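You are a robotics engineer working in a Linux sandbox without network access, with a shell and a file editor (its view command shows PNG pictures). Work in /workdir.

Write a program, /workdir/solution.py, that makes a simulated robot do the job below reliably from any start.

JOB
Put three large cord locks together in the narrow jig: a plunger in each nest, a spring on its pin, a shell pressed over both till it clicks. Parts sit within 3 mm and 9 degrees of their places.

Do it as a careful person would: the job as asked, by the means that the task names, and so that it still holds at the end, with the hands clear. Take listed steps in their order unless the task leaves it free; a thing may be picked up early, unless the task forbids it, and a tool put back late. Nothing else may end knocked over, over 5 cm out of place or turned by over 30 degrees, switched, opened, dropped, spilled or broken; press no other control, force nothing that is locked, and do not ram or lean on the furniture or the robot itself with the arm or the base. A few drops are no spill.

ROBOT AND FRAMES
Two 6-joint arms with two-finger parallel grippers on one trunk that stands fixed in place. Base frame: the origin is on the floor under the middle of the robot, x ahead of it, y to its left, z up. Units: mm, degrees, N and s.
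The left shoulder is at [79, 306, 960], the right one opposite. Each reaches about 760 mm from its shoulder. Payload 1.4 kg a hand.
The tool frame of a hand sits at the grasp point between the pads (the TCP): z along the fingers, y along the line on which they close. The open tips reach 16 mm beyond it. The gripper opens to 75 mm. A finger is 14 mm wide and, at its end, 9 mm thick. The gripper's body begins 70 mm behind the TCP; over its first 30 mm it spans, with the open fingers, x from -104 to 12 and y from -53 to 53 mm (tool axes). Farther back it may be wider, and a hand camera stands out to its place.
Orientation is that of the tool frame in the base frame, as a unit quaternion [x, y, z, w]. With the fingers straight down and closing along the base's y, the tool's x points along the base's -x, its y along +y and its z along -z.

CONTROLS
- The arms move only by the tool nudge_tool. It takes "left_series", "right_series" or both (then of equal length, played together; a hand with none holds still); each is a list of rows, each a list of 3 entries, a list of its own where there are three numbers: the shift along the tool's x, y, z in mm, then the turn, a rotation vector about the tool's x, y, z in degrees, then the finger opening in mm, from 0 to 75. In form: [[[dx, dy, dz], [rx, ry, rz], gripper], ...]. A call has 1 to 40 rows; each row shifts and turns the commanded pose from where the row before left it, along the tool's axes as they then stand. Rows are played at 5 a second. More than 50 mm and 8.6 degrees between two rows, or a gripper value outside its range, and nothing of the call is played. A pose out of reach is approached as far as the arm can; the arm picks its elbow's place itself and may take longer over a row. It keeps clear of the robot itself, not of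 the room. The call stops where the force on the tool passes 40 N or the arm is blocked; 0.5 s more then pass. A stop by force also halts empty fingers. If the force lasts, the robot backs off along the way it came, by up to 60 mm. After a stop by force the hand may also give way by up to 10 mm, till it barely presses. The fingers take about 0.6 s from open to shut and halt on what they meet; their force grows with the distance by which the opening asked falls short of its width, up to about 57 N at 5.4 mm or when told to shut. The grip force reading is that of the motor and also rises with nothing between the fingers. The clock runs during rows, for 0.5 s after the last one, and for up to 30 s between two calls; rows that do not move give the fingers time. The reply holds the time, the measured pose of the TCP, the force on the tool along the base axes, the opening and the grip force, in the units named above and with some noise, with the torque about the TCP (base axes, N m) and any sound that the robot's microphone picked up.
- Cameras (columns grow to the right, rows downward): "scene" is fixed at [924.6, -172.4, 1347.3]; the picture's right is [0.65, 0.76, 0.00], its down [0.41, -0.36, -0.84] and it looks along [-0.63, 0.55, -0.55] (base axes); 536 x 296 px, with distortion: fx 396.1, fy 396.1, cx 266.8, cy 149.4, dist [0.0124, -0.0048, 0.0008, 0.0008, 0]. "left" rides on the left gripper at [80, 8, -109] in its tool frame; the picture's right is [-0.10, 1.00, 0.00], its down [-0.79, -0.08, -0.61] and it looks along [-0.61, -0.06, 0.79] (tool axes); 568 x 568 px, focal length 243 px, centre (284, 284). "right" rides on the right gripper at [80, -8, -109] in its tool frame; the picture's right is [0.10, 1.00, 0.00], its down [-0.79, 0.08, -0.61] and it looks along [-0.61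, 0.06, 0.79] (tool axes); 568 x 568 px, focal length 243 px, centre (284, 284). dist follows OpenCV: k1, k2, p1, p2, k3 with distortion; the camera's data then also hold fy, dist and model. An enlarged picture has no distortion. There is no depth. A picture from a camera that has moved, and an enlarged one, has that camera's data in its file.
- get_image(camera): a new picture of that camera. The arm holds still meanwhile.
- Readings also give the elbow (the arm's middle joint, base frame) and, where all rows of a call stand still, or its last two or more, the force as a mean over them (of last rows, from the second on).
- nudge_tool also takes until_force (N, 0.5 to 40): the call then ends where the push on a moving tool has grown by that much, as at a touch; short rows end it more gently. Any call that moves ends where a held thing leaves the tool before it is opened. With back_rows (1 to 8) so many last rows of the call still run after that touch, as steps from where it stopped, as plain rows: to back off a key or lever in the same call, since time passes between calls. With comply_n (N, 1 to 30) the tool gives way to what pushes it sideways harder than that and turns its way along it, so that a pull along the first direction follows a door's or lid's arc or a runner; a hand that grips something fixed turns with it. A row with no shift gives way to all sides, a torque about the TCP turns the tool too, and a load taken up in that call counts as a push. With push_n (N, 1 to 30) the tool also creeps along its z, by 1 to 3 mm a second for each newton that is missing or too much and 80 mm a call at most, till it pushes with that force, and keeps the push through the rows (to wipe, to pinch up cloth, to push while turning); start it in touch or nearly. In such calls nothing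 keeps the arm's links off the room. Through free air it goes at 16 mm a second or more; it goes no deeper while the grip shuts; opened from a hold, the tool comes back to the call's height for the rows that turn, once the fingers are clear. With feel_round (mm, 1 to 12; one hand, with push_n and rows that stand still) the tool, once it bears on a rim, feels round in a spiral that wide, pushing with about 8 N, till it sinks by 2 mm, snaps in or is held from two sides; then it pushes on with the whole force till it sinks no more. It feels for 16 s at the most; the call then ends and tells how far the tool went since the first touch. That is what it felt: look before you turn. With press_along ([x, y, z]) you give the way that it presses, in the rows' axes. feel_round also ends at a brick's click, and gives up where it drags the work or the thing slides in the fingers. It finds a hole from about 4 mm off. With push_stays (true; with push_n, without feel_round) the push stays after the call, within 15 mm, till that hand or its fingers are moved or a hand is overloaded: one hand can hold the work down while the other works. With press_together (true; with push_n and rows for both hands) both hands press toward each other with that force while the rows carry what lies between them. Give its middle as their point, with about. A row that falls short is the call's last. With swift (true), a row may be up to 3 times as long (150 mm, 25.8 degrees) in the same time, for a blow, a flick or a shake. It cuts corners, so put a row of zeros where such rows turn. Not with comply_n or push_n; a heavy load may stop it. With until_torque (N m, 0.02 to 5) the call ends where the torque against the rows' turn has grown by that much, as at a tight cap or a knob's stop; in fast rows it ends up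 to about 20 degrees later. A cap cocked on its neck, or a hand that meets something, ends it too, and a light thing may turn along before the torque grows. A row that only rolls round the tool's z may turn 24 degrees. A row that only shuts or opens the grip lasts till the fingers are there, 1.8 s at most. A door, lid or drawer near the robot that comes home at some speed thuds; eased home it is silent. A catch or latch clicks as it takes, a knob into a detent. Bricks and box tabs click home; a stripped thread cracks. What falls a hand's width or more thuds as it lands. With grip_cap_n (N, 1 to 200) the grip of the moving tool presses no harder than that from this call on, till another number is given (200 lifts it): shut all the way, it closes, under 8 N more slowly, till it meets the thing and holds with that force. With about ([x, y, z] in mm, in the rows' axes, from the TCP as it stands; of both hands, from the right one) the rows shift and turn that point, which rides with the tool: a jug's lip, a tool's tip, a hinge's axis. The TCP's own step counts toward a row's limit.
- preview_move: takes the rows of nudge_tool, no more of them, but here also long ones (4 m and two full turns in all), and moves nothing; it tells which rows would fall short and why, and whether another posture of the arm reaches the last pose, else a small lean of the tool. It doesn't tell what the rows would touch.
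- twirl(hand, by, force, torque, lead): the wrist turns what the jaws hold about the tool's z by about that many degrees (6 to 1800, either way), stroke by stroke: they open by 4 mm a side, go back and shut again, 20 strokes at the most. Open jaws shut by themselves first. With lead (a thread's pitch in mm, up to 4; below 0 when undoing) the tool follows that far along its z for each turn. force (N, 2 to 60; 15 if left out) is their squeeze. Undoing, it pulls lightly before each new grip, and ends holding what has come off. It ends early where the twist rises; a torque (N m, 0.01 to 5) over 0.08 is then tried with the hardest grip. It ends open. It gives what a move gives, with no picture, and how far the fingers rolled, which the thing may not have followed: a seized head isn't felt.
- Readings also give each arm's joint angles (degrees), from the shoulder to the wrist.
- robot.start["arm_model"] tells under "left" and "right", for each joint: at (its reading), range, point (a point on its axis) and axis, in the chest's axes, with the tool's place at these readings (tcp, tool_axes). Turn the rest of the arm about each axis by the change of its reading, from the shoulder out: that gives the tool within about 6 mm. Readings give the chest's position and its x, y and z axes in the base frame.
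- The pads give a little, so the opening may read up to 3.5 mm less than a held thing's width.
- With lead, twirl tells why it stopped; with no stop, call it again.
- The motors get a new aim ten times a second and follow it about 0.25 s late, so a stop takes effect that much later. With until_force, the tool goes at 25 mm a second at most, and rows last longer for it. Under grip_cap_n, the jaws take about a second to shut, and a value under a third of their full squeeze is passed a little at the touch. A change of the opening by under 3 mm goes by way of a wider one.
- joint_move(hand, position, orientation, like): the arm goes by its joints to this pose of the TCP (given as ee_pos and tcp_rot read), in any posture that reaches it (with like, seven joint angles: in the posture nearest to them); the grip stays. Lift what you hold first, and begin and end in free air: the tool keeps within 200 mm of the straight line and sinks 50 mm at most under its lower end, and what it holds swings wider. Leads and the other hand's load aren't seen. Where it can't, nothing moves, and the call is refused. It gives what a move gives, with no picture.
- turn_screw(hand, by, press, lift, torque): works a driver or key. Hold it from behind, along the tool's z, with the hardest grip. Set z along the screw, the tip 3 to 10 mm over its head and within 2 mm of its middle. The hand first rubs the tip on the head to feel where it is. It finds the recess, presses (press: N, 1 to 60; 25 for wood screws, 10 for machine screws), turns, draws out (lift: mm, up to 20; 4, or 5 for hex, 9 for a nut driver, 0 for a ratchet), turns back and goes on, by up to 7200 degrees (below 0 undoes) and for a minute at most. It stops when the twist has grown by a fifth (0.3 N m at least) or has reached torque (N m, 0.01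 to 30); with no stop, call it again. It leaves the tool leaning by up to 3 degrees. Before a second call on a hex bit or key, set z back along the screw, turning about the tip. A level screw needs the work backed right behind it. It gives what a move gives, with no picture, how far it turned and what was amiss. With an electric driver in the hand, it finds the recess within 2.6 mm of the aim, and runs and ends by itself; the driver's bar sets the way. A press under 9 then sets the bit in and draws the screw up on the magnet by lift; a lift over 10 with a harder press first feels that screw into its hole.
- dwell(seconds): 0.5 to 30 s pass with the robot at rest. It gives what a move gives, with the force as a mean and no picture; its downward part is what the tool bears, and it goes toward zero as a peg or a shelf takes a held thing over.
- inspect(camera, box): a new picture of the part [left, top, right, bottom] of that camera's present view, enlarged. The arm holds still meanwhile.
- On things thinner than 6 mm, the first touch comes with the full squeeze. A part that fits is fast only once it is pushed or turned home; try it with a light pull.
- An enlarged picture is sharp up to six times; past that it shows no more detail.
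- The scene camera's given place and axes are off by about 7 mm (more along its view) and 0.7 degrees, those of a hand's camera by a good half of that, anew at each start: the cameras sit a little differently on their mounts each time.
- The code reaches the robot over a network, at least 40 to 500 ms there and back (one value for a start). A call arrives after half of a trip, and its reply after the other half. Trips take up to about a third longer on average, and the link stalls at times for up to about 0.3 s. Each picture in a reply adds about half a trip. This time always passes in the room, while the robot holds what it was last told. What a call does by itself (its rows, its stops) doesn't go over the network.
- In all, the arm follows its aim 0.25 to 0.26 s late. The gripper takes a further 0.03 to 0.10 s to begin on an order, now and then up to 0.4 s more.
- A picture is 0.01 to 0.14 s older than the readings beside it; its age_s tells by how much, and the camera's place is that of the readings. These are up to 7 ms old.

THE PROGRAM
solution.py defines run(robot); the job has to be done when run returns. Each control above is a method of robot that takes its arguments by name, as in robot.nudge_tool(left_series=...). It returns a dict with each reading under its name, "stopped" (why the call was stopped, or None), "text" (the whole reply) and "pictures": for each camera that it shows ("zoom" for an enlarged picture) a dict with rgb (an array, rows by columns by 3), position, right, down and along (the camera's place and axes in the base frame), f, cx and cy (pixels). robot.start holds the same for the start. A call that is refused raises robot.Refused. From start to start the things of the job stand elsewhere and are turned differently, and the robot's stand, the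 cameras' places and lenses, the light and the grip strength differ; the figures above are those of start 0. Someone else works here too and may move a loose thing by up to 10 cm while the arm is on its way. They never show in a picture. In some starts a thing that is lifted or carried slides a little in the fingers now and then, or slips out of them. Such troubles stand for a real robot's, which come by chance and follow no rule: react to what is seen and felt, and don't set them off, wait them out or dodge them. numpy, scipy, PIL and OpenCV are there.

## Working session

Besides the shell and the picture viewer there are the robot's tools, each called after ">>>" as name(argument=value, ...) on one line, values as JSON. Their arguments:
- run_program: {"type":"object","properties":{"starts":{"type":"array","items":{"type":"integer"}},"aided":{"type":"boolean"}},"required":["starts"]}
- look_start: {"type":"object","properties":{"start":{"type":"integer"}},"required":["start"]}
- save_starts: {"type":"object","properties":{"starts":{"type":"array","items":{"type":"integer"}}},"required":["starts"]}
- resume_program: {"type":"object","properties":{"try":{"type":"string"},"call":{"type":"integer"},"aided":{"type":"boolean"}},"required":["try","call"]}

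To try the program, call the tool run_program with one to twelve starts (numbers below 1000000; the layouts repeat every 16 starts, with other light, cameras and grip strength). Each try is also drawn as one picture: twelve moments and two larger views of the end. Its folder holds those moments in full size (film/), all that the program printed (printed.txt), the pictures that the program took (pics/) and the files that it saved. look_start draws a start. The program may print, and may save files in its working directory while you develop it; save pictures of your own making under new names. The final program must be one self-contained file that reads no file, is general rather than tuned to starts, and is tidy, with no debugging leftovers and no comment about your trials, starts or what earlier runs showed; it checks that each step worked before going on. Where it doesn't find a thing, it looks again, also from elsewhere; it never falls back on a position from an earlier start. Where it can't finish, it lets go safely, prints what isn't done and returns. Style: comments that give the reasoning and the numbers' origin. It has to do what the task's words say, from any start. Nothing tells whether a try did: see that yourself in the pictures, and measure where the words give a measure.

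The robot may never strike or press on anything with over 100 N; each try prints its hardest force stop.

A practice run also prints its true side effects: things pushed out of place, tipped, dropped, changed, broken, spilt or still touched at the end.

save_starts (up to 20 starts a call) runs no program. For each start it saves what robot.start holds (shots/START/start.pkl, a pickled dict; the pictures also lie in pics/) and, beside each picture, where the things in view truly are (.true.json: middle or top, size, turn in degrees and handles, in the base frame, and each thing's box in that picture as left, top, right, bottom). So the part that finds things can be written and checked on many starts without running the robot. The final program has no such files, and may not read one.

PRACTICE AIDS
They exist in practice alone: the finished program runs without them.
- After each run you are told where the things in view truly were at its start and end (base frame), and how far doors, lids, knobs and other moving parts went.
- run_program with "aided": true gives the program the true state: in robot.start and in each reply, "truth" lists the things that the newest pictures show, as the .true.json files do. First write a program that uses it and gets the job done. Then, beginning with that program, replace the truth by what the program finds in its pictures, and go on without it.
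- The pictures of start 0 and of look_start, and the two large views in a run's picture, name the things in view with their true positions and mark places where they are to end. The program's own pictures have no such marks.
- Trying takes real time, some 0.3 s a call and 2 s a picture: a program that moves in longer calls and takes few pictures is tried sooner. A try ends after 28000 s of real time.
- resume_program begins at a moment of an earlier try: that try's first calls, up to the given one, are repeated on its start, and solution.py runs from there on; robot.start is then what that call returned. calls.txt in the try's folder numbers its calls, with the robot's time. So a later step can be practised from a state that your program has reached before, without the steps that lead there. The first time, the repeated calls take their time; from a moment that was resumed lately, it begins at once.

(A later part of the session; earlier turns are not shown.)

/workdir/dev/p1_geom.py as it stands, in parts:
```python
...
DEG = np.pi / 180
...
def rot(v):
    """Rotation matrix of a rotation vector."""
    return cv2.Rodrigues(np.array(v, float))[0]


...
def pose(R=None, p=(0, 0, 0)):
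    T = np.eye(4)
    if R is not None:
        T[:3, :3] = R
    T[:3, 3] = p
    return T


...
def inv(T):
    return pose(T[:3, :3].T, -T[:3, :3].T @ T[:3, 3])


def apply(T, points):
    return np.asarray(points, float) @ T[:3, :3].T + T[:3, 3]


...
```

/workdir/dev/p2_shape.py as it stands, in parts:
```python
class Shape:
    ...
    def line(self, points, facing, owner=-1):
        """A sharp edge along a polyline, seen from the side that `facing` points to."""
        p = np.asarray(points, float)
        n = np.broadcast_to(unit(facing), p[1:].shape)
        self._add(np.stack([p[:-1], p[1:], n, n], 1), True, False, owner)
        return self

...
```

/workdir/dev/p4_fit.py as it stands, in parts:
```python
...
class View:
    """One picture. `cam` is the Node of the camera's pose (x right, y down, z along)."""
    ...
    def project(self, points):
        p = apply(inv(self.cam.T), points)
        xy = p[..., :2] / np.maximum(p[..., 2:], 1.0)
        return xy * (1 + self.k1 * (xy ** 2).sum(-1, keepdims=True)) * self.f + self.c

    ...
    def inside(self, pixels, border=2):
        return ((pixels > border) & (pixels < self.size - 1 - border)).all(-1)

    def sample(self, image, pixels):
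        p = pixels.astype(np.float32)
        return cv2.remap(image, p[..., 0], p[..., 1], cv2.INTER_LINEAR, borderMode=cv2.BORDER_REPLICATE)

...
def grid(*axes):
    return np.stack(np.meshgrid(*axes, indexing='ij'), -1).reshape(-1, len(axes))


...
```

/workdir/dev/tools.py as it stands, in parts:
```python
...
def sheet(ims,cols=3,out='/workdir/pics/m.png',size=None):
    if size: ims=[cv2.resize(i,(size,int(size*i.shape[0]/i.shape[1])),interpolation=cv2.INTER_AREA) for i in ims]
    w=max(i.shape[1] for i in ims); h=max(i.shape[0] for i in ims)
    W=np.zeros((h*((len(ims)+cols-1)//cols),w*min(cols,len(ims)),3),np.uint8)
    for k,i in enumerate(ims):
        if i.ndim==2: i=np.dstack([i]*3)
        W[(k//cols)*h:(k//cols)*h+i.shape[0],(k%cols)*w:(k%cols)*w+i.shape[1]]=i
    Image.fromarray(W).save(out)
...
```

```bash
cd /workdir; cat dev/p6_find.py dev/tools.py dev/x_bot.py dev/x_bot_down.py dev/env.py dev/mont.py
```

```text
# ----------------------------------------------------------------------------
# Finding the board and the jig.
# ----------------------------------------------------------------------------
def colours(rgb):
    """Soft masks: the green mat, the brown board and the dark grey of the jig."""
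    r, g, b = (cv2.GaussianBlur(rgb.astype(np.float32), (0, 0), 0.7) + 5).transpose(2, 0, 1)
    light = (r + g + b) / 3
    green = np.clip(((g - r) / light - 0.10) / 0.12, 0, 1)
    brown = np.clip(((r - g) / light - 0.08) / 0.10, 0, 1) * np.clip(((g - b) / light + 0.02) / 0.08, 0, 1)
    grey = (np.clip((0.30 - (np.abs(g - r) + np.abs(g - b)) / light) / 0.12, 0, 1)
            * np.clip((170 - light) / 40, 0, 1))
    return green, brown, grey


def slab_guesses(view, inner, outer, z, half, count):
    """Poses on the table of a rectangle, z high, that has the colour `inner` with `outer` round it."""
    cell, reach = 5.0, 130
    steps = np.arange(-reach, reach + 1) * cell
    guesses, scores = [], []
    size = (2 * np.round(np.array(half) / cell) + 1).astype(int)
    for yaw in np.arange(0, 180, 4) * DEG:
        # Squares round the middle of the arms' common reach, along the rectangle's own axes.
        points = apply(pose(rot(Z * yaw), [450, 0, z]), grid(steps, steps, [0.0])).reshape(len(steps), -1, 3)
        uv = view.project(points)
        a, b = (view.sample(m, uv) * view.inside(uv) for m in (inner, outer))
        within, around = ([cv2.boxFilter(m, -1, tuple(int(n) for n in s[::-1]), normalize=False) for m in (a, b)]
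                          for s in (size, size + 6))
        rim = np.prod(size + 6) - np.prod(size)
        score = within[0] / np.prod(size) + (0.5 * (around[1] - within[1]) - (around[0] - within[0])) / rim
        for i, j in zip(*np.nonzero((score == cv2.dilate(score, np.ones((9, 9)))) & (score > 0.3))):
            guesses.append([*points[i, j, :2], yaw / DEG * 2])
            scores.append(score[i, j])
    if not guesses:
        return []
    guesses = np.array(guesses)
    return [pose(rot(Z * guesses[k, 2] / 2 * DEG), [*guesses[k, :2], 0])
            for k in peaks(guesses, np.array(scores), 30, count)]


def on_table(T, shape, mm=15.0, deg=8.0):
    """A node that is free to slide and turn on the level where it stands."""
    return Node(T, shape, mm=[mm, mm, 0.01], deg=[0.01, 0.01, deg])


def slide_fit(view, body, span, span_deg):
    """Search round a body's pose on its level, then fit it. Returns the support."""
    probe = Probe(view, body, [], 2, 3.0)
    if probe.n < 20:
        return 0.0
    pick = np.linspace(0, probe.n - 1, 120).astype(int)
    step = max(1.5 / view.scale(body.T[:3, 3]), span / 12)
    moves = grid(*[np.arange(-span, span + 0.1, step)] * 2, np.linspace(-span_deg, span_deg, 9) * DEG)
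    R = Rotation.from_rotvec(moves[:, 2:] * Z).as_matrix().transpose(0, 2, 1)
    points = (probe.points[pick] - body.T[:3, 3]) @ R + body.T[:3, 3] + (moves * [1, 1, 0])[:, None]
    best = moves[view.match(points, probe.directions[pick] @ R,
                            max(1, round(0.7 * step * view.scale(body.T[:3, 3])))).argmax()]
    body.T = body.prior = nudged(body.T, np.r_[best[:2], 0, 0, 0, best[2]])
    return mean_support(fit([(view, body)], blurs=(3, 2, 1), step=4.0))


import json,glob,pickle,os,sys
from PIL import Image
def loadpic(run,n,cam=None):
    if isinstance(run,str) and run.startswith('shots'): f=f'/workdir/{run}/pics/000_{cam}.png'
    else: f=sorted(glob.glob(f'/workdir/runs/{run}*/pics/{n:03d}_{cam or "*"}.png'))[0]
    p=json.load(open(f[:-4]+'.json')); p['rgb']=np.array(Image.open(f).convert('RGB')); return p
def draw(view,bodies,up=1,gamma=0.7,step=5,crop=None):
    im=(255*(view.rgb/255.)**gamma).astype(np.uint8); im=cv2.resize(im,None,fx=up,fy=up,interpolation=cv2.INTER_CUBIC)
    for b in bodies:
        p=Probe(view,b,bodies,4,step)
        if not p.n: continue
        s=p.pull(np.zeros(p.n),1.0)[1]
        for (u,v),k in zip(p.uv,s):
            cv2.circle(im,(int(round(((u+.5)*up-.5)*8)),int(round(((v+.5)*up-.5)*8))),6,(255,255,0) if k>.5 else (255,0,0),-1,cv2.LINE_AA,3)
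    if crop is not None: im=im[crop[1]*up:crop[3]*up,crop[0]*up:crop[2]*up]
    return im
def sheet(ims,cols=3,out='/workdir/pics/m.png',size=None):
    if size: ims=[cv2.resize(i,(size,int(size*i.shape[0]/i.shape[1])),interpolation=cv2.INTER_AREA) for i in ims]
    w=max(i.shape[1] for i in ims); h=max(i.shape[0] for i in ims)
    W=np.zeros((h*((len(ims)+cols-1)//cols),w*min(cols,len(ims)),3),np.uint8)
    for k,i in enumerate(ims):
        if i.ndim==2: i=np.dstack([i]*3)
        W[(k//cols)*h:(k//cols)*h+i.shape[0],(k%cols)*w:(k%cols)*w+i.shape[1]]=i
    Image.fromarray(W).save(out)
np.set_printoptions(precision=2,suppress=True,linewidth=170)
from scipy.spatial import cKDTree
def calib(pairs,P,free,blurs=(4,3,2,1.5,1,1),others=(),sig=2.0,verbose=True):
    """bodies have .make(P)->Shape"""
    bodies=list({id(b):b for b in [b for _,b in pairs]+list(others)}.values())
    nodes=list({id(n):n for v,b in pairs for n in (v.cam,b) if n.info is not None}.values())
    slot={id(n):slice(6*k,6*k+6) for k,n in enumerate(nodes)}; N=6*len(nodes); size=N+len(free); P0=dict(P)
    for blur in blurs:
        makers={b.make for b in bodies}
        base={m:m(P) for m in makers}
        for b in bodies: b.shape=base[b.make]
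        eps=0.05
        pert={m:[m(dict(P,**{k:P[k]+eps})) for k in free] for m in makers}
        probes=[p for p in (Probe(v,b,bodies,2.5*blur+2,4) for v,b in pairs) if p.n]
        H0,g0,rows=np.zeros((size,size)),np.zeros(size),[]
        for n in nodes: H0[slot[id(n)],slot[id(n)]]=n.info; g0[slot[id(n)]]=n.info@gap(n.prior,n.T)
        for k,name in enumerate(free): H0[N+k,N+k]=1/sig**2; g0[N+k]=(P0[name]-P[name])/sig**2
        for p in probes:
            J=np.zeros((p.n,size))
            for n,part in((p.body,p.by_body),(p.view.cam,p.by_cam)):
                if n.info is not None: J[:,slot[id(n)]]=part
            bi=inv(p.body.T); eye=apply(bi,p.view.cam.T[:3,3]); loc=apply(bi,p.points); pl=p.by_body[:,:3]@p.body.T[:3,:3]
            for k,s in enumerate(pert[p.body.make]):
                if s.edges.shape==p.body.shape.edges.shape and np.allclose(s.edges,p.body.shape.edges): continue
                a,b,n0,n1=s.edges.transpose(1,0,2); sight=unit(eye-(a+b)/2); f0,f1=(n0*sight).sum(1),(n1*sight).sum(1)
                seen=(f0*f1<0)|(s.sharp&(np.minimum(f0,f1)>0.1)); a=a[seen]; d=b[seen]-a
                t=np.clip(((loc[:,None]-a)*d).sum(2)/(d*d).sum(1),0,1); q=a+t[...,None]*d-loc[:,None]
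                dist=np.linalg.norm(q,axis=2); j=dist.argmin(1); q=q[np.arange(p.n),j]
                J[:,N+k]=np.where(dist.min(1)<1.5,np.clip((q*pl).sum(1)/eps,-3*np.linalg.norm(pl,axis=1),3*np.linalg.norm(pl,axis=1)),0)
            rows.append(J)
        d=np.zeros(size)
        for _ in range(8):
            H,g=H0.copy(),g0.copy()
            for p,J in zip(probes,rows):
                t,s=p.pull(J@d,blur); JW=J.T*(s/max(2.,blur)**2); H+=JW@J; g+=JW@t
            d=np.linalg.solve(H,g)
        for n in nodes: n.T=nudged(n.T,d[slot[id(n)]])
        for k,name in enumerate(free): P[name]+=d[N+k]
    sd=np.sqrt(np.diag(np.linalg.inv(H)))[N:]
    for b in bodies: b.shape=b.make(P)
    if verbose:
        print(' '.join(f'{k}={P[k]:.2f}({s:.2f})' for k,s in zip(free,sd)))
        print('support',[round(Probe(v,b,bodies,4).support(),2) for v,b in pairs])
def body(make,P,T,**k):
    b=Node(T,make(P),**k); b.make=make; return b
def showgap(A,B):
    d=gap(A,B); return f'{d[:3].round(1)} {(d[3:]/DEG).round(2)}'
def loadlog(run):
    return pickle.load(open(glob.glob(f'/workdir/runs/{run}*/log.pkl')[0],'rb'))
def pic_of(l): return list(l[4]['pictures'].values())[0]
import time, pickle
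def down(yaw,tilt=0,side=0):
    c,s=np.cos(yaw*DEG),np.sin(yaw*DEG)
    x=np.array([c,s,0]); z=np.array([0,0,-1.]); y=np.cross(z,x)
    return np.c_[x,y,z]@rot([0,tilt*DEG,0])@rot([side*DEG,0,0])
class Bot:
    def __init__(s,robot):
        s.r=robot; s.last=robot.start; s.log=[]; s.w={'left':75,'right':75}; s.n=0; s.tag=''
        s.ch={h:Chain(robot.start,h) for h in('left','right')}
    def call(s,name,**k):
        r=getattr(s.r,name)(**k); s.n+=1
        if 'time' in r: s.last=r
        s.log.append((s.n,name,s.tag,k,dict(r),{a:b for a,b in s.last.items() if a not in('pictures','text','arm_model')}))
        return r
    def T(s,h): return read_pose(s.last,h)
    def path(s,h,Ts,w=None,hold=1,**k):
        if w is not None: s.w[h]=w
        A=s.T(h); rows=[]
        for B in Ts:
            D=inv(A)@B; rows.append([D[:3,3].tolist(),(rotvec(D[:3,:3])/DEG).tolist(),s.w[h]]); A=B
        rows+=[[[0,0,0],[0,0,0],s.w[h]]]*hold
        for i in range(0,len(rows),40):
            r=s.call('nudge_tool',**{h+'_series':rows[i:i+40]},**k)
            if r['stopped']: print('STOP',s.n,r['stopped']); break
        return r
    def go(s,h,T,step=30,astep=6,**k):
        A=s.T(h); d=gap(T,A); n=int(max(1,np.ceil(norm(d[:3])/step),np.ceil(norm(d[3:])/DEG/astep)))
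        return s.path(h,[nudged(A,d*(i+1)/n) for i in range(n)],**k)
    def jgo(s,h,T,zmin=850,**k):
        c=s.ch[h]; q0=c.inverse(s.T(h))[0]; q1=c.inverse(T)[0]
        n=2
        while True:
            Ts=[c.forward(q0+(q1-q0)*i/n) for i in range(n+1)]
            if all(norm(gap(a,b)[:3])<35 and norm(gap(a,b)[3:])<7.5*DEG for a,b in zip(Ts,Ts[1:])): break
            n+=1
        return s.path(h,Ts[1:],**k)
    def zoom(s,cam,P,mag=6):
        p=s.campose(cam); d=np.asarray(P,float)-p['position']; z=d@p['along']
        u=p['cx']+p['f']*(d@p['right'])/z; v=p['cy']+p['f']*(d@p['down'])/z
        W,H=(536,296) if cam=='scene' else (568,568)
        a,b=W/mag/2,H/mag/2
        u=np.clip(u,a,W-a); v=np.clip(v,b,H-b)
        return s.call('inspect',camera=cam,box=[int(u-a),int(v-b),int(u+a),int(v+b)])
    def campose(s,cam):
        p=dict(s.r.start['pictures'][cam])
        if cam!='scene':
            D=s.T(cam)@inv(read_pose(s.r.start,cam))
            p['position']=D[:3,:3]@p['position']+D[:3,3]
            for k in('right','down','along'): p[k]=D[:3,:3]@p[k]
        return p
    def save(s): pickle.dump((s.r.start,s.log),open('log.pkl','wb'))
from env import *
def down(yaw,tilt=0,side=0):
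    c,s=np.cos(yaw*DEG),np.sin(yaw*DEG)
    x=np.array([c,s,0]); z=np.array([0,0,-1.]); y=np.cross(z,x)
    return np.c_[x,y,z]@rot([0,tilt*DEG,0])@rot([side*DEG,0,0])
import glob as _g
for _f in sorted(_g.glob('/workdir/dev/p[0-9]*_*.py'))+['/workdir/dev/tools.py']:
    exec(compile(open(_f).read(),_f,'exec'))
import sys,glob
from PIL import Image,ImageDraw
def mont(fs,out,cols=3,size=None):
    ims=[Image.open(f).convert('RGB') for f in fs]
    if size: ims=[i.resize((size,int(size*i.height/i.width)),Image.LANCZOS) for i in ims]
    w=max(i.width for i in ims); h=max(i.height for i in ims)
    W=Image.new('RGB',(w*min(cols,len(ims)),h*((len(ims)+cols-1)//cols)))
    for k,(i,f) in enumerate(zip(ims,fs)):
        ImageDraw.Draw(i).text((3,3),f.split('/')[-1],fill=(255,255,0)); W.paste(i,((k%cols)*w,(k//cols)*h))
    W.save(out)
if __name__=='__main__':
    run=sys.argv[1]; cols=int(sys.argv[2]); size=int(sys.argv[3])
    fs=[sorted(glob.glob(f'/workdir/runs/{run}*/pics/{int(n):03d}_*.png'))[0] for n in sys.argv[4:]]
    mont(fs,'/workdir/pics/m.png',cols,size or None)
```

View /workdir/start0/pics/000_scene.png

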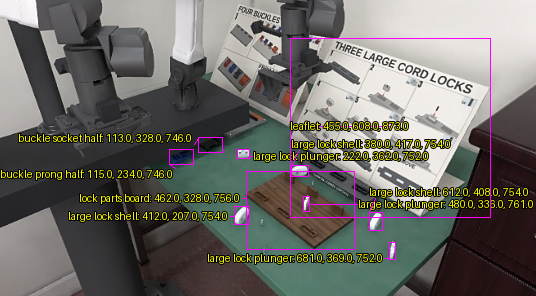

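```bash
cd /workdir; cat dev/e3.py | head -80; ls runs/002_start0 runs/004_start0 runs/005_start6; ls runs/004_start0/pics | wc -l; cat shots/6/pics/000_scene.true.json | head -80
```

```text
def run(robot):
    b=Bot(robot); h='left'; c=b.ch[h]; rng=np.random.default_rng(1); J=np.array([530,466,765.])
    T0=pose(down(180,-20),[520,460,800]); cmd=[b.T(h)]
    def play(Ts,hold=1):
        rows=[]
        for B in Ts:
            D=inv(cmd[0])@B; rows.append([D[:3,3].tolist(),(rotvec(D[:3,:3])/DEG).tolist(),20]); cmd[0]=B
        b.cmd=cmd[0]; r=b.call('nudge_tool',left_series=rows+[[[0,0,0],[0,0,0],20]]*hold); r['cmd']=b.log[-1][4]['cmd']=cmd[0]; return r
    A=cmd[0]; d=gap(T0,A); play([nudged(A,d*(i+1)/12) for i in range(12)])
    s=np.array([.5,-.4,-.6,-1,1,1])*DEG
    for mode in('plain','dither','same','slow'):
        b.tag=mode
        for k in range(11):
            T=shift(rng.uniform(-1.5,1.5,3))@T0; q=c.inverse(T)[0]
            if mode=='plain': play([T])
            if mode=='dither': play([c.forward(q+s*a) for a in(1.2,-1.0,.75,-.5,.3,-.15)]+[T])
            if mode=='same': play([c.forward(q+s*a) for a in(1.5,1.5,.7)]+[T])
            if mode=='slow': play([c.forward(q+s*a) for a in(1.5,1.5,1,.6,.3,.12)]+[T],hold=3)
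            b.zoom(h,J,mag=3)
    b.tag='gripper'
    b.zoom('scene',b.T(h)[:3,3]+[-80,0,70],mag=3.5)
    b.save()
runs/002_start0:
calls.txt
film
film.png
pics
printed.txt
solution.py

runs/004_start0:
calls.txt
film
film.png
log.pkl
pics
printed.txt
solution.py

runs/005_start6:
calls.txt
film
film.png
log.pkl
pics
printed.txt
solution.py
104
{"time_s": 0.0, "things": [{"name": "large lock plunger", "centre": [645.0, -197.0, 752.0], "size": [31.0, 6.0, 24.0], "yaw": 176.0, "tilt": 0, "foot_top_z": [740.0, 764.0], "box": [312, 248, 326, 262]}, {"name": "large lock plunger", "centre": [421.0, -99.0, 761.0], "size": [31.0, 6.0, 24.0], "yaw": 19.0, "tilt": 0, "foot_top_z": [749.0, 773.0], "box": [246, 169, 259, 179]}, {"name": "large lock plunger", "centre": [429.0, 101.0, 752.0], "size": [31.0, 6.0, 24.0], "yaw": -120.0, "tilt": 0, "foot_top_z": [740.0, 764.0], "box": [291, 121, 302, 131]}, {"name": "large lock shell", "centre": [511.0, -143.0, 763.0], "size": [42.0, 13.0, 28.0], "yaw": -151.0, "tilt": 7, "foot_top_z": [747.0, 779.0], "box": [267, 198, 286, 209]}, {"name": "large lock shell", "centre": [488.0, 16.0, 746.0], "size": [42.0, 13.0, 28.0], "yaw": -45.0, "tilt": 90, "foot_top_z": [740.0, 753.0], "box": [295, 150, 308, 165]}, {"name": "large lock shell", "centre": [546.0, -28.0, 754.0], "size": [42.0, 13.0, 28.0], "yaw": 73.0, "tilt": 7, "foot_top_z": [738.0, 770.0], "box": [307, 170, 321, 184]}, {"name": "leaflet", "centre": [377.0, 483.0, 873.0], "size": [420.0, 193.0, 265.0], "yaw": -45.0, "tilt": 0, "foot_top_z": [740.0, 1005.0], "box": [294, -1, 407, 97]}, {"name": "buckle socket half", "centre": [111.0, 282.0, 746.0], "size": [54.0, 12.0, 54.0], "yaw": -40.0, "tilt": 90, "foot_top_z": [740.0, 752.0], "box": [234, 52, 247, 61]}, {"name": "lock parts board",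 "centre": [488.0, -95.0, 756.0], "size": [220.0, 128.0, 32.0], "yaw": -45.0, "tilt": 0, "foot_top_z": [740.0, 771.0], "box": [242, 149, 319, 237]}, {"name": "buckle socket half", "centre": [176.0, 217.0, 746.0], "size": [34.0, 12.0, 44.0], "yaw": -37.0, "tilt": 90, "foot_top_z": [740.0, 752.0], "box": [233, 66, 251, 79]}, {"name": "buckle socket half", "centre": [241.0, 152.0, 746.0], "size": [47.0, 12.0, 51.0], "yaw": -43.0, "tilt": 90, "foot_top_z": [740.0, 752.0], "box": [237, 84, 259, 101]}, {"name": "buckle prong half", "centre": [176.0, 85.0, 746.0], "size": [39.0, 12.0, 56.0], "yaw": -53.0, "tilt": 90, "foot_top_z": [740.0, 752.0], "box": [206, 92, 226, 104]}, {"name": "buckle prong half", "centre": [111.0, 150.0, 746.0], "size": [54.0, 12.0, 63.0], "yaw": -51.0, "tilt": 90, "foot_top_z": [740.0, 752.0], "box": [208, 75, 222, 85]}]}
```

```bash
cd /workdir; cat runs/004_start0/calls.txt | head -150 | cut -c1-150; cat runs/002_start0/printed.txt | head -50 | cut -c1-400
```

```text
1 1.7 s nudge_tool
2 1.8 s get_image
3 1.9 s inspect
4 3.7 s nudge_tool
5 3.8 s get_image
6 4.0 s inspect
7 5.8 s nudge_tool
8 5.9 s get_image
9 6.0 s inspect
10 7.9 s nudge_tool
11 8.0 s get_image
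12 8.1 s inspect
13 9.9 s nudge_tool
14 10.0 s get_image
15 10.2 s inspect
16 11.6 s nudge_tool
17 13.6 s nudge_tool
18 15.0 s nudge_tool
19 16.0 s nudge_tool
20 16.1 s get_image
21 16.2 s inspect
22 16.3 s inspect
23 17.8 s nudge_tool
24 19.5 s nudge_tool
25 21.1 s nudge_tool
26 22.1 s nudge_tool
27 22.2 s get_image
28 22.3 s inspect
29 22.5 s inspect
30 24.1 s nudge_tool
31 28.1 s nudge_tool
32 29.5 s nudge_tool
33 30.5 s nudge_tool
34 30.6 s get_image
35 30.7 s inspect
36 30.8 s inspect
37 32.3 s nudge_tool
38 34.1 s nudge_tool
39 35.0 s nudge_tool
40 35.8 s nudge_tool
41 35.8 s get_image
42 36.0 s inspect
43 36.1 s inspect
44 37.2 s nudge_tool
45 39.8 s nudge_tool
46 41.4 s nudge_tool
47 42.4 s nudge_tool
48 42.4 s get_image
49 42.6 s inspect
50 42.7 s inspect
51 44.4 s nudge_tool
52 46.1 s nudge_tool
53 47.7 s nudge_tool
54 48.7 s nudge_tool
55 48.8 s get_image
56 49.0 s inspect
57 49.1 s inspect
58 50.7 s nudge_tool
59 54.8 s nudge_tool
60 56.4 s nudge_tool
61 57.4 s nudge_tool
62 57.5 s get_image
63 57.6 s inspect
64 57.7 s inspect
65 59.4 s nudge_tool
66 62.0 s nudge_tool
67 63.0 s nudge_tool
68 64.1 s nudge_tool
69 64.2 s get_image
70 64.3 s inspect
71 64.4 s inspect
72 65.3 s nudge_tool
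73 67.2 s nudge_tool
74 68.8 s nudge_tool
75 69.8 s nudge_tool
76 69.9 s get_image
77 70.0 s inspect
78 70.2 s inspect
79 71.8 s nudge_tool
80 74.2 s nudge_tool
81 75.6 s nudge_tool
82 76.6 s nudge_tool
83 76.7 s get_image
84 76.8 s inspect
85 76.9 s inspect
86 77.1 s inspect
87 78.5 s nudge_tool
88 79.5 s nudge_tool
89 80.3 s nudge_tool
90 81.1 s nudge_tool
91 81.2 s get_image
92 81.3 s inspect
93 81.5 s inspect
94 81.6 s inspect
95 82.7 s nudge_tool
96 85.8 s nudge_tool
97 86.9 s nudge_tool
98 87.9 s nudge_tool
99 88.0 s get_image
100 88.1 s inspect
101 88.3 s inspect
102 88.4 s inspect
{'stopped': None, 'time': 0.0, 'left_ee_pos': [326.8, 399.2, 962.9], 'left_tcp_rot': [0.004, 1.0, 0.004, 0.003], 'left_ft_force': [-0.9, -0.1, -0.5], 'left_ft_torque': [0.02, 0.0, -0.01], 'left_width': 75.1, 'left_grip_force': 0.0, 'left_joint angles': [-17.4, 11.5, 0.0, 95.8, 72.3, 90.4, -17.9], 'left_elbow': [128.1, 323.1, 1218.2], 'right_ee_pos': [272.6, 6.1, 963.5], 'right_tcp_rot': [-0.004, 1
['Refused', 'start']
1.64 times; it has an f, cx and cy of its own
zoom {'position': array([ 924.6, -172.4, 1347.3]), 'right': array([0.6546, 0.756 , 0.    ]), 'down': array([ 0.4128, -0.3574, -0.8377]), 'along': array([-0.6333,  0.5483, -0.5461]), 'f': 649.7, 'cx': 86.8, 'cy': 182.6, 'age_s': 0.074, 'rgb': (294, 536, 3)}
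zoom {'position': array([ 245.7,  406.5, 1072.3]), 'right': array([0.1071, 0.9942, 0.0105]), 'down': array([ 0.7822, -0.0907,  0.6165]), 'along': array([ 0.6138, -0.0578, -0.7873]), 'f': 984.5, 'cx': 503.1, 'cy': 421.9, 'age_s': 0.019, 'rgb': (568, 568, 3)}
Traceback (most recent call last):
  File "solution.py", line 12, in run
    print(r['time'])
          ~^^^^^^^^
KeyError: 'time'
```

```bash
cd /workdir; python dev/mont.py 004 4 420 20 21 22 28 29 35 36 42 43 49 50 56
```

```text
Traceback (most recent call last):
  File "/workdir/dev/mont.py", line 13, in <module>
    fs=[sorted(glob.glob(f'/workdir/runs/{run}*/pics/{int(n):03d}_*.png'))[0] for n in sys.argv[4:]]
        ~~~~~~~~~~~~~~~~~~~~~~~~~~~~~~~~~~~~~~~~~~~~~~~~~~~~~~~~~~~~~~~~~~^^^
IndexError: list index out of range
```

View /workdir/pics/m.png

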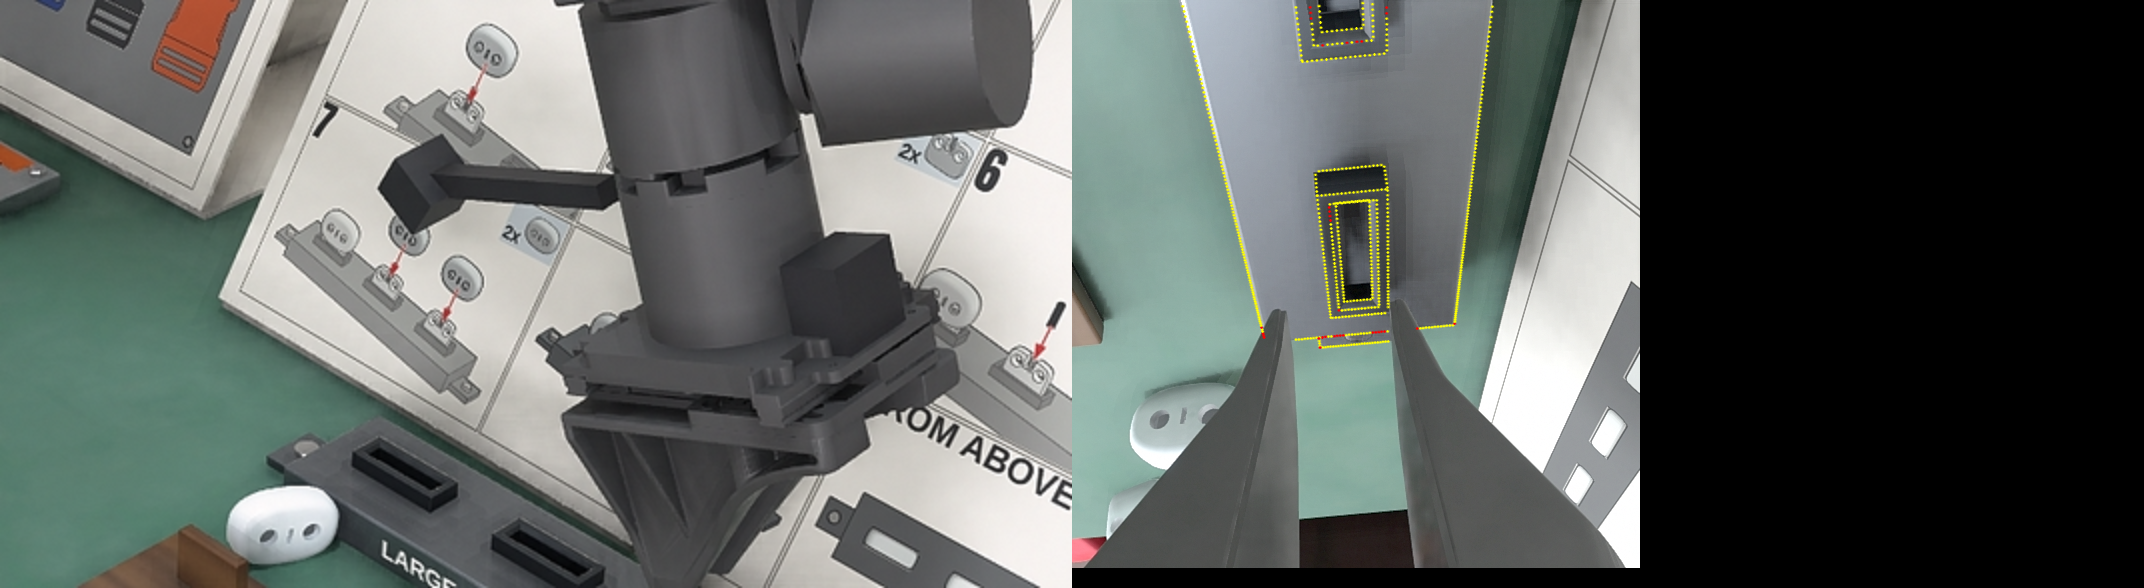

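```bash
cd /workdir; ls runs/004_start0/pics/*.png | xargs -n1 basename | tr '\n' ' '; echo; ls runs/005_start6/pics/*.png | xargs -n1 basename | tr '\n' ' '; cat dev/e1.py | head -60
```

```text
000_left.png 000_right.png 000_scene.png 002_left.png 003_zoom.png 005_left.png 006_zoom.png 009_left.png 010_zoom.png 012_left.png 013_zoom.png 015_left.png 016_zoom.png 022_left.png 023_zoom.png 024_zoom.png 030_left.png 031_zoom.png 032_zoom.png 039_left.png 040_zoom.png 041_zoom.png 047_left.png 048_zoom.png 049_zoom.png 055_left.png 056_zoom.png 057_zoom.png 063_left.png 064_zoom.png 065_zoom.png 071_left.png 072_zoom.png 073_zoom.png 079_left.png 080_zoom.png 081_zoom.png 087_left.png 088_zoom.png 089_zoom.png 095_left.png 096_zoom.png 097_zoom.png 098_zoom.png 104_left.png 105_zoom.png 106_zoom.png 107_zoom.png 113_left.png 114_zoom.png 115_zoom.png 116_zoom.png 
000_left.png 000_right.png 000_scene.png 001_zoom.png 002_zoom.png 006_zoom.png 007_zoom.png 008_zoom.png 010_zoom.png 011_zoom.png 012_zoom.png 015_zoom.png 016_zoom.png 017_zoom.png 019_zoom.png 020_zoom.png 021_zoom.png 022_right.png 026_right.png 027_zoom.png 030_right.png 031_zoom.png 033_right.png 034_zoom.png 037_right.png 038_zoom.png 040_right.png 041_zoom.png 044_right.png 045_zoom.png 047_right.png 048_zoom.png 051_right.png 052_zoom.png 054_right.png 055_zoom.png 058_right.png 059_zoom.png 061_right.png 062_zoom.png 065_right.png 066_zoom.png 068_right.png 069_zoom.png 071_right.png 072_zoom.png 075_zoom.png 077_zoom.png 079_zoom.png 081_zoom.png 083_zoom.png 086_zoom.png 088_zoom.png 090_zoom.png 092_zoom.png 094_zoom.png 097_zoom.png 099_zoom.png 101_zoom.png 103_zoom.png 105_zoom.png 108_zoom.png 110_zoom.png 112_zoom.png 114_zoom.png 117_zoom.png 118_zoom.png 120_zoom.png 121_zoom.png 124_zoom.png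 125_zoom.png 130_left.png 131_zoom.png 134_left.png 135_zoom.png 137_left.png 138_zoom.png 140_left.png 141_zoom.png 144_left.png 145_zoom.png 147_left.png 148_zoom.png 150_left.png 151_zoom.png 154_left.png 155_zoom.png 157_left.png 158_zoom.png 160_left.png 161_zoom.png 164_left.png 165_zoom.png 167_left.png 168_zoom.png 170_left.png 171_zoom.png 174_left.png 175_zoom.png 177_zoom.png 179_zoom.png 181_zoom.png 183_zoom.png 186_zoom.png 188_zoom.png 190_zoom.png 192_zoom.png 194_zoom.png 196_zoom.png 198_zoom.png 200_zoom.png 203_zoom.png 205_zoom.png 207_zoom.png 209_zoom.png 211_zoom.png 213_zoom.png 215_zoom.png 217_zoom.png 218_zoom.png 221_zoom.png 222_zoom.png 224_zoom.png 225_zoom.png def run(robot):
    b=Bot(robot); h='left'
    def look(P,yaw,tilt,back=(0,0,40),mags=(6,3),side=0):
        R=down(yaw,tilt,side); T=pose(R,np.array(P)-R@np.array(back))
        b.go(h,pose(b.T(h)[:3,:3],np.r_[b.T(h)[:2,3],880])); b.go(h,pose(R,np.r_[T[:2,3],880])); b.go(h,T); b.go(h,T)
        print(b.n,b.last[h+'_ee_pos'],T[:3,3].round(1),b.last[h+'_joint angles'])
        b.call('get_image',camera=h)
        for m in mags: b.zoom(h,P,mag=m)
    for w in (75,40,13,6,0):
        b.go(h,b.T(h),w=w,hold=4); b.call('get_image',camera=h); b.zoom(h,b.T(h)[:3,3],mag=4)
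    b.w[h]=75
    P=[480,336,761]
    look(P,207,0,back=(-25,0,35)); look(P,207,-30,back=(-30,0,35)); look(P,117,0,back=(-25,0,35)); look(P,207,30,back=(0,0,45))
    P=[412,207,754]
    look(P,195,0,back=(-25,0,35)); look(P,195,-30,back=(-30,0,35)); look(P,105,0,back=(-25,0,35));look(P,195,30,back=(0,0,45))
    look([453,229,748],150,0,back=(-25,0,35))
    P=[462,460,765]
    look(P,180,0,back=(-10,0,45),mags=(6,3,1.7)); look(P,180,30,back=(0,0,55),mags=(6,3,1.7)); look(P,240,-10,back=(-10,0,60),mags=(6,3,1.7))
    b.save()
```

```bash
cd /workdir; python dev/mont.py 004 4 450 22 23 31 40 55 56 64 72 87 88 89 96
```

```text
(no output)
```

View /workdir/pics/m.png

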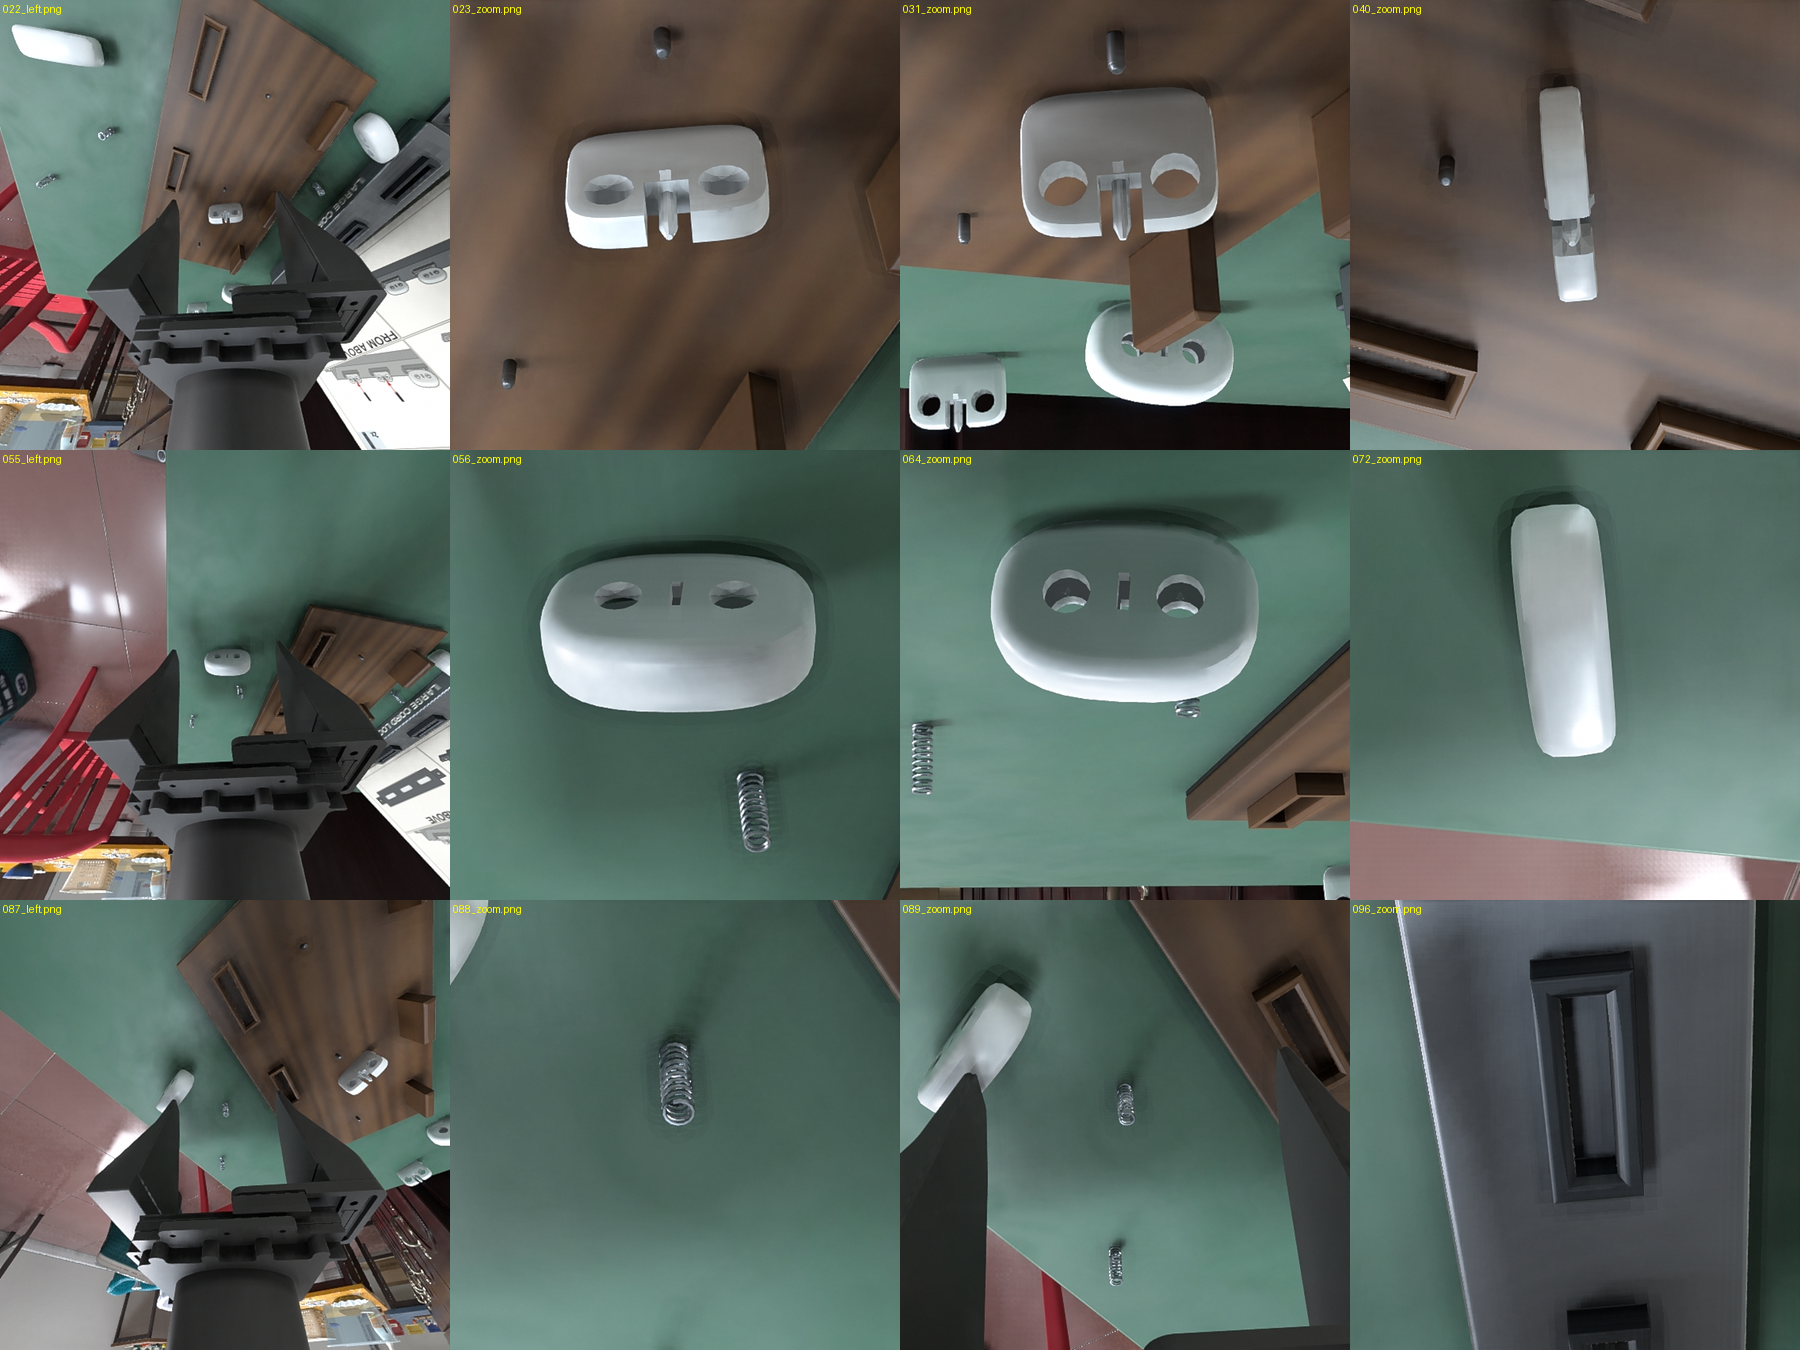

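```bash
cd /workdir/dev; cat > t8.py <<'EOF'
from env import *
JG={0:(462,466,0),1:(586,145,-45),2:(551,180,-45),3:(551,39,-45),4:(621,39,-45),5:(657,74,-45),6:(586,3,-45),10:(586,3,-45),15:(586,3,-45),7:(566,-62,-90),8:(551,110,-45),9:(621,180,-45),11:(462,416,0),13:(462,416,0),14:(462,416,0),12:(616,88,-90)}
ims=[]
for n in range(16):
    s=pickle.load(open(f'/workdir/shots/{n}/start.pkl','rb'))
    J=pose(rot(Z*JG[n][2]*DEG),[*JG[n][:2],740]); p=s['pictures']['scene']
    th={}
    for c in('scene','left','right'):
        for t in json.load(open(f'/workdir/shots/{n}/pics/000_{c}.true.json'))['things']: th[(t['name'],tuple(t['centre']))]=t
    print(n,'cam',p['position'],'in jig',apply(inv(J),p['position']).round(),'f',p['f'],'bases',apply(inv(J),[[60,300,740],[60,-300,740]])[:,:2].round().tolist())
    print('   leaf',[(apply(inv(J),t['centre'])[:2].round().tolist(),t['yaw']-JG[n][2]) for t in th.values() if 'leaf' in t['name']],'board',[(apply(inv(J),t['centre'])[:2].round().tolist(),t['yaw']-JG[n][2]) for t in th.values() if 'board' in t['name']])
    print('   parts',[(t['name'][11],)+tuple(apply(inv(J),t['centre']).round().astype(int).tolist()) for t in th.values() if 'large' in t['name']])
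    print('   other',[tuple(apply(inv(J),t['centre'])[:2].round().astype(int).tolist()) for t in th.values() if 'buckle' in t['name']])
    v=View(p); g=grid(np.arange(450,-451,-2.),np.arange(-700,501,2.),[0.])[:,[1,0,2]]
    im=v.sample(v.rgb,v.project(apply(J,g)).reshape(451,601,2))*v.inside(v.project(apply(J,g))).reshape(451,601,1)
    im=im.astype(np.uint8)[60:]
    for x in range(0,601,50): cv2.line(im,(x,0),(x,4),(255,255,0))
    cv2.circle(im,(350,165),3,(255,0,0),-1); cv2.putText(im,str(n),(5,30),0,1,(255,255,0),2)
    ims.append(im)
sheet(ims,4,size=480)
EOF
python t8.py
```

```text
0 cam [ 924.6 -172.4 1347.3] in jig [ 463. -638.  607.] f 396.1 bases [[-402.0, -166.0], [-402.0, -766.0]]
   leaf [([-7.0, 142.0], -2.0)] board [([0.0, -138.0], 0.0)]
   parts [('p', -240, -104, 12), ('p', 18, -130, 21), ('p', 219, -97, 12), ('s', 150, -58, 14), ('s', -82, -49, 14), ('s', -50, -259, 14)]
   other [(-349, -138), (-347, -232)]
1 cam [ 583.8 -565.3 1464.3] in jig [ 501. -504.  724.] f 396.1 bases [[-482.0, -262.0], [-57.0, -687.0]]
   leaf [] board [([-0.0, -139.0], 0.0)]
   parts [('p', 102, -235, 12), ('p', 57, -264, 12), ('p', 78, -46, 12), ('s', -99, -139, 17), ('s', 4, -280, 14), ('s', -45, -54, 14), ('s', 7, -144, 23)]
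   other [(-347, -233), (-349, -139), (-441, -139)]
2 cam [ 540.9 -690.3 1333.2] in jig [ 608. -623.  593.] f 396.1 bases [[-432.0, -262.0], [-8.0, -687.0]]
   leaf [] board [([0.0, -139.0], 0.0)]
   parts [('p', 135, -59, 12), ('p', -154, -99, 12), ('p', 197, -278, 12), ('s', -152, -190, 8), ('s', 33, -221, 15), ('s', 153, -134, 14), ('s', -18, -279, 14)]
   other [(-348, -233), (-349, -139), (-441, -139)]
3 cam [ 789.  -697.5 1341.7] in jig [ 689. -352.  602.] f 396.1 bases [[-532.0, -163.0], [-107.0, -587.0]]
   leaf [([-20.0, 156.0], 19.0)] board [([0.0, -139.0], 0.0)]
   parts [('p', -47, -229, 15), ('s', -189, -112, 8), ('p', 214, -164, 12), ('p', 130, -55, 12), ('s', 105, -237, 14), ('s', -98, -233, 14), ('s', -39, -132, 23)]
   other [(-348, -233), (-349, -139), (-441, -139)]
4 cam [ 606.8 -536.2 1524.3] in jig [ 397. -417.  784.] f 396.1 bases [[-581.0, -212.0], [-157.0, -636.0]]
   leaf [([-486.0, 192.0], 0.0)] board [([0.0, -139.0], 0.0)]
   parts [('p', -66, -237, 12), ('p', 152, -94, 12), ('p', -74, -37, 12), ('s', -246, -163, 8), ('s', -153, -206, 14), ('s', 95, -240, 14), ('s', -124, -30, 14)]
   other [(-349, -139), (-347, -233), (-441, -139), (-439, -233), (-533, -139)]
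5 cam [ 703.2 -607.6 1468.5] in jig [ 515. -449.  728.] f 396.1 bases [[-582.0, -262.0], [-158.0, -687.0]]
   leaf [] board [([13.0, -112.0], 4.0)]
   parts [('p', -124, -208, 12), ('p', -69, -243, 12), ('p', -50, -81, 21), ('s', 69, -270, 14), ('s', 117, -259, 14), ('s', -170, -173, 14)]
   other [(-347, -233), (-349, -139), (-440, -233), (-441, -139), (-533, -139)]
6 cam [ 747.5 -566.8 1506. ] in jig [ 517. -289.  766.] f 396.1 bases [[-582.0, -162.0], [-158.0, -586.0]]
   leaf [([-487.0, 192.0], 0.0)] board [([0.0, -139.0], 0.0)]
   parts [('p', 183, -100, 12), ('p', -45, -189, 21), ('p', -180, -42, 12), ('s', 50, -156, 23), ('s', -78, -60, 6), ('s', -6, -50, 14)]
   other [(-533, -139), (-441, -139), (-349, -139), (-348, -232), (-440, -232)]
7 cam [ 268.6  454.1 1514.2] in jig [-516. -297.  774.] f 379.4 bases [[-362.0, -506.0], [238.0, -506.0]]Traceback (most recent call last):
  File "/workdir/dev/t8.py", line 11, in <module>
    print('   leaf',[(apply(inv(J),t['centre'])[:2].round().tolist(),t['yaw']-JG[n][2]) for t in th.values() if 'leaf' in t['name']],'board',[(apply(inv(J),t['centre'])[:2].round().tolist(),t['yaw']-JG[n][2]) for t in th.values() if 'board' in t['name']])
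                                                                                                                                                                                              ~^^^^^^^
KeyError: 'yaw'
```

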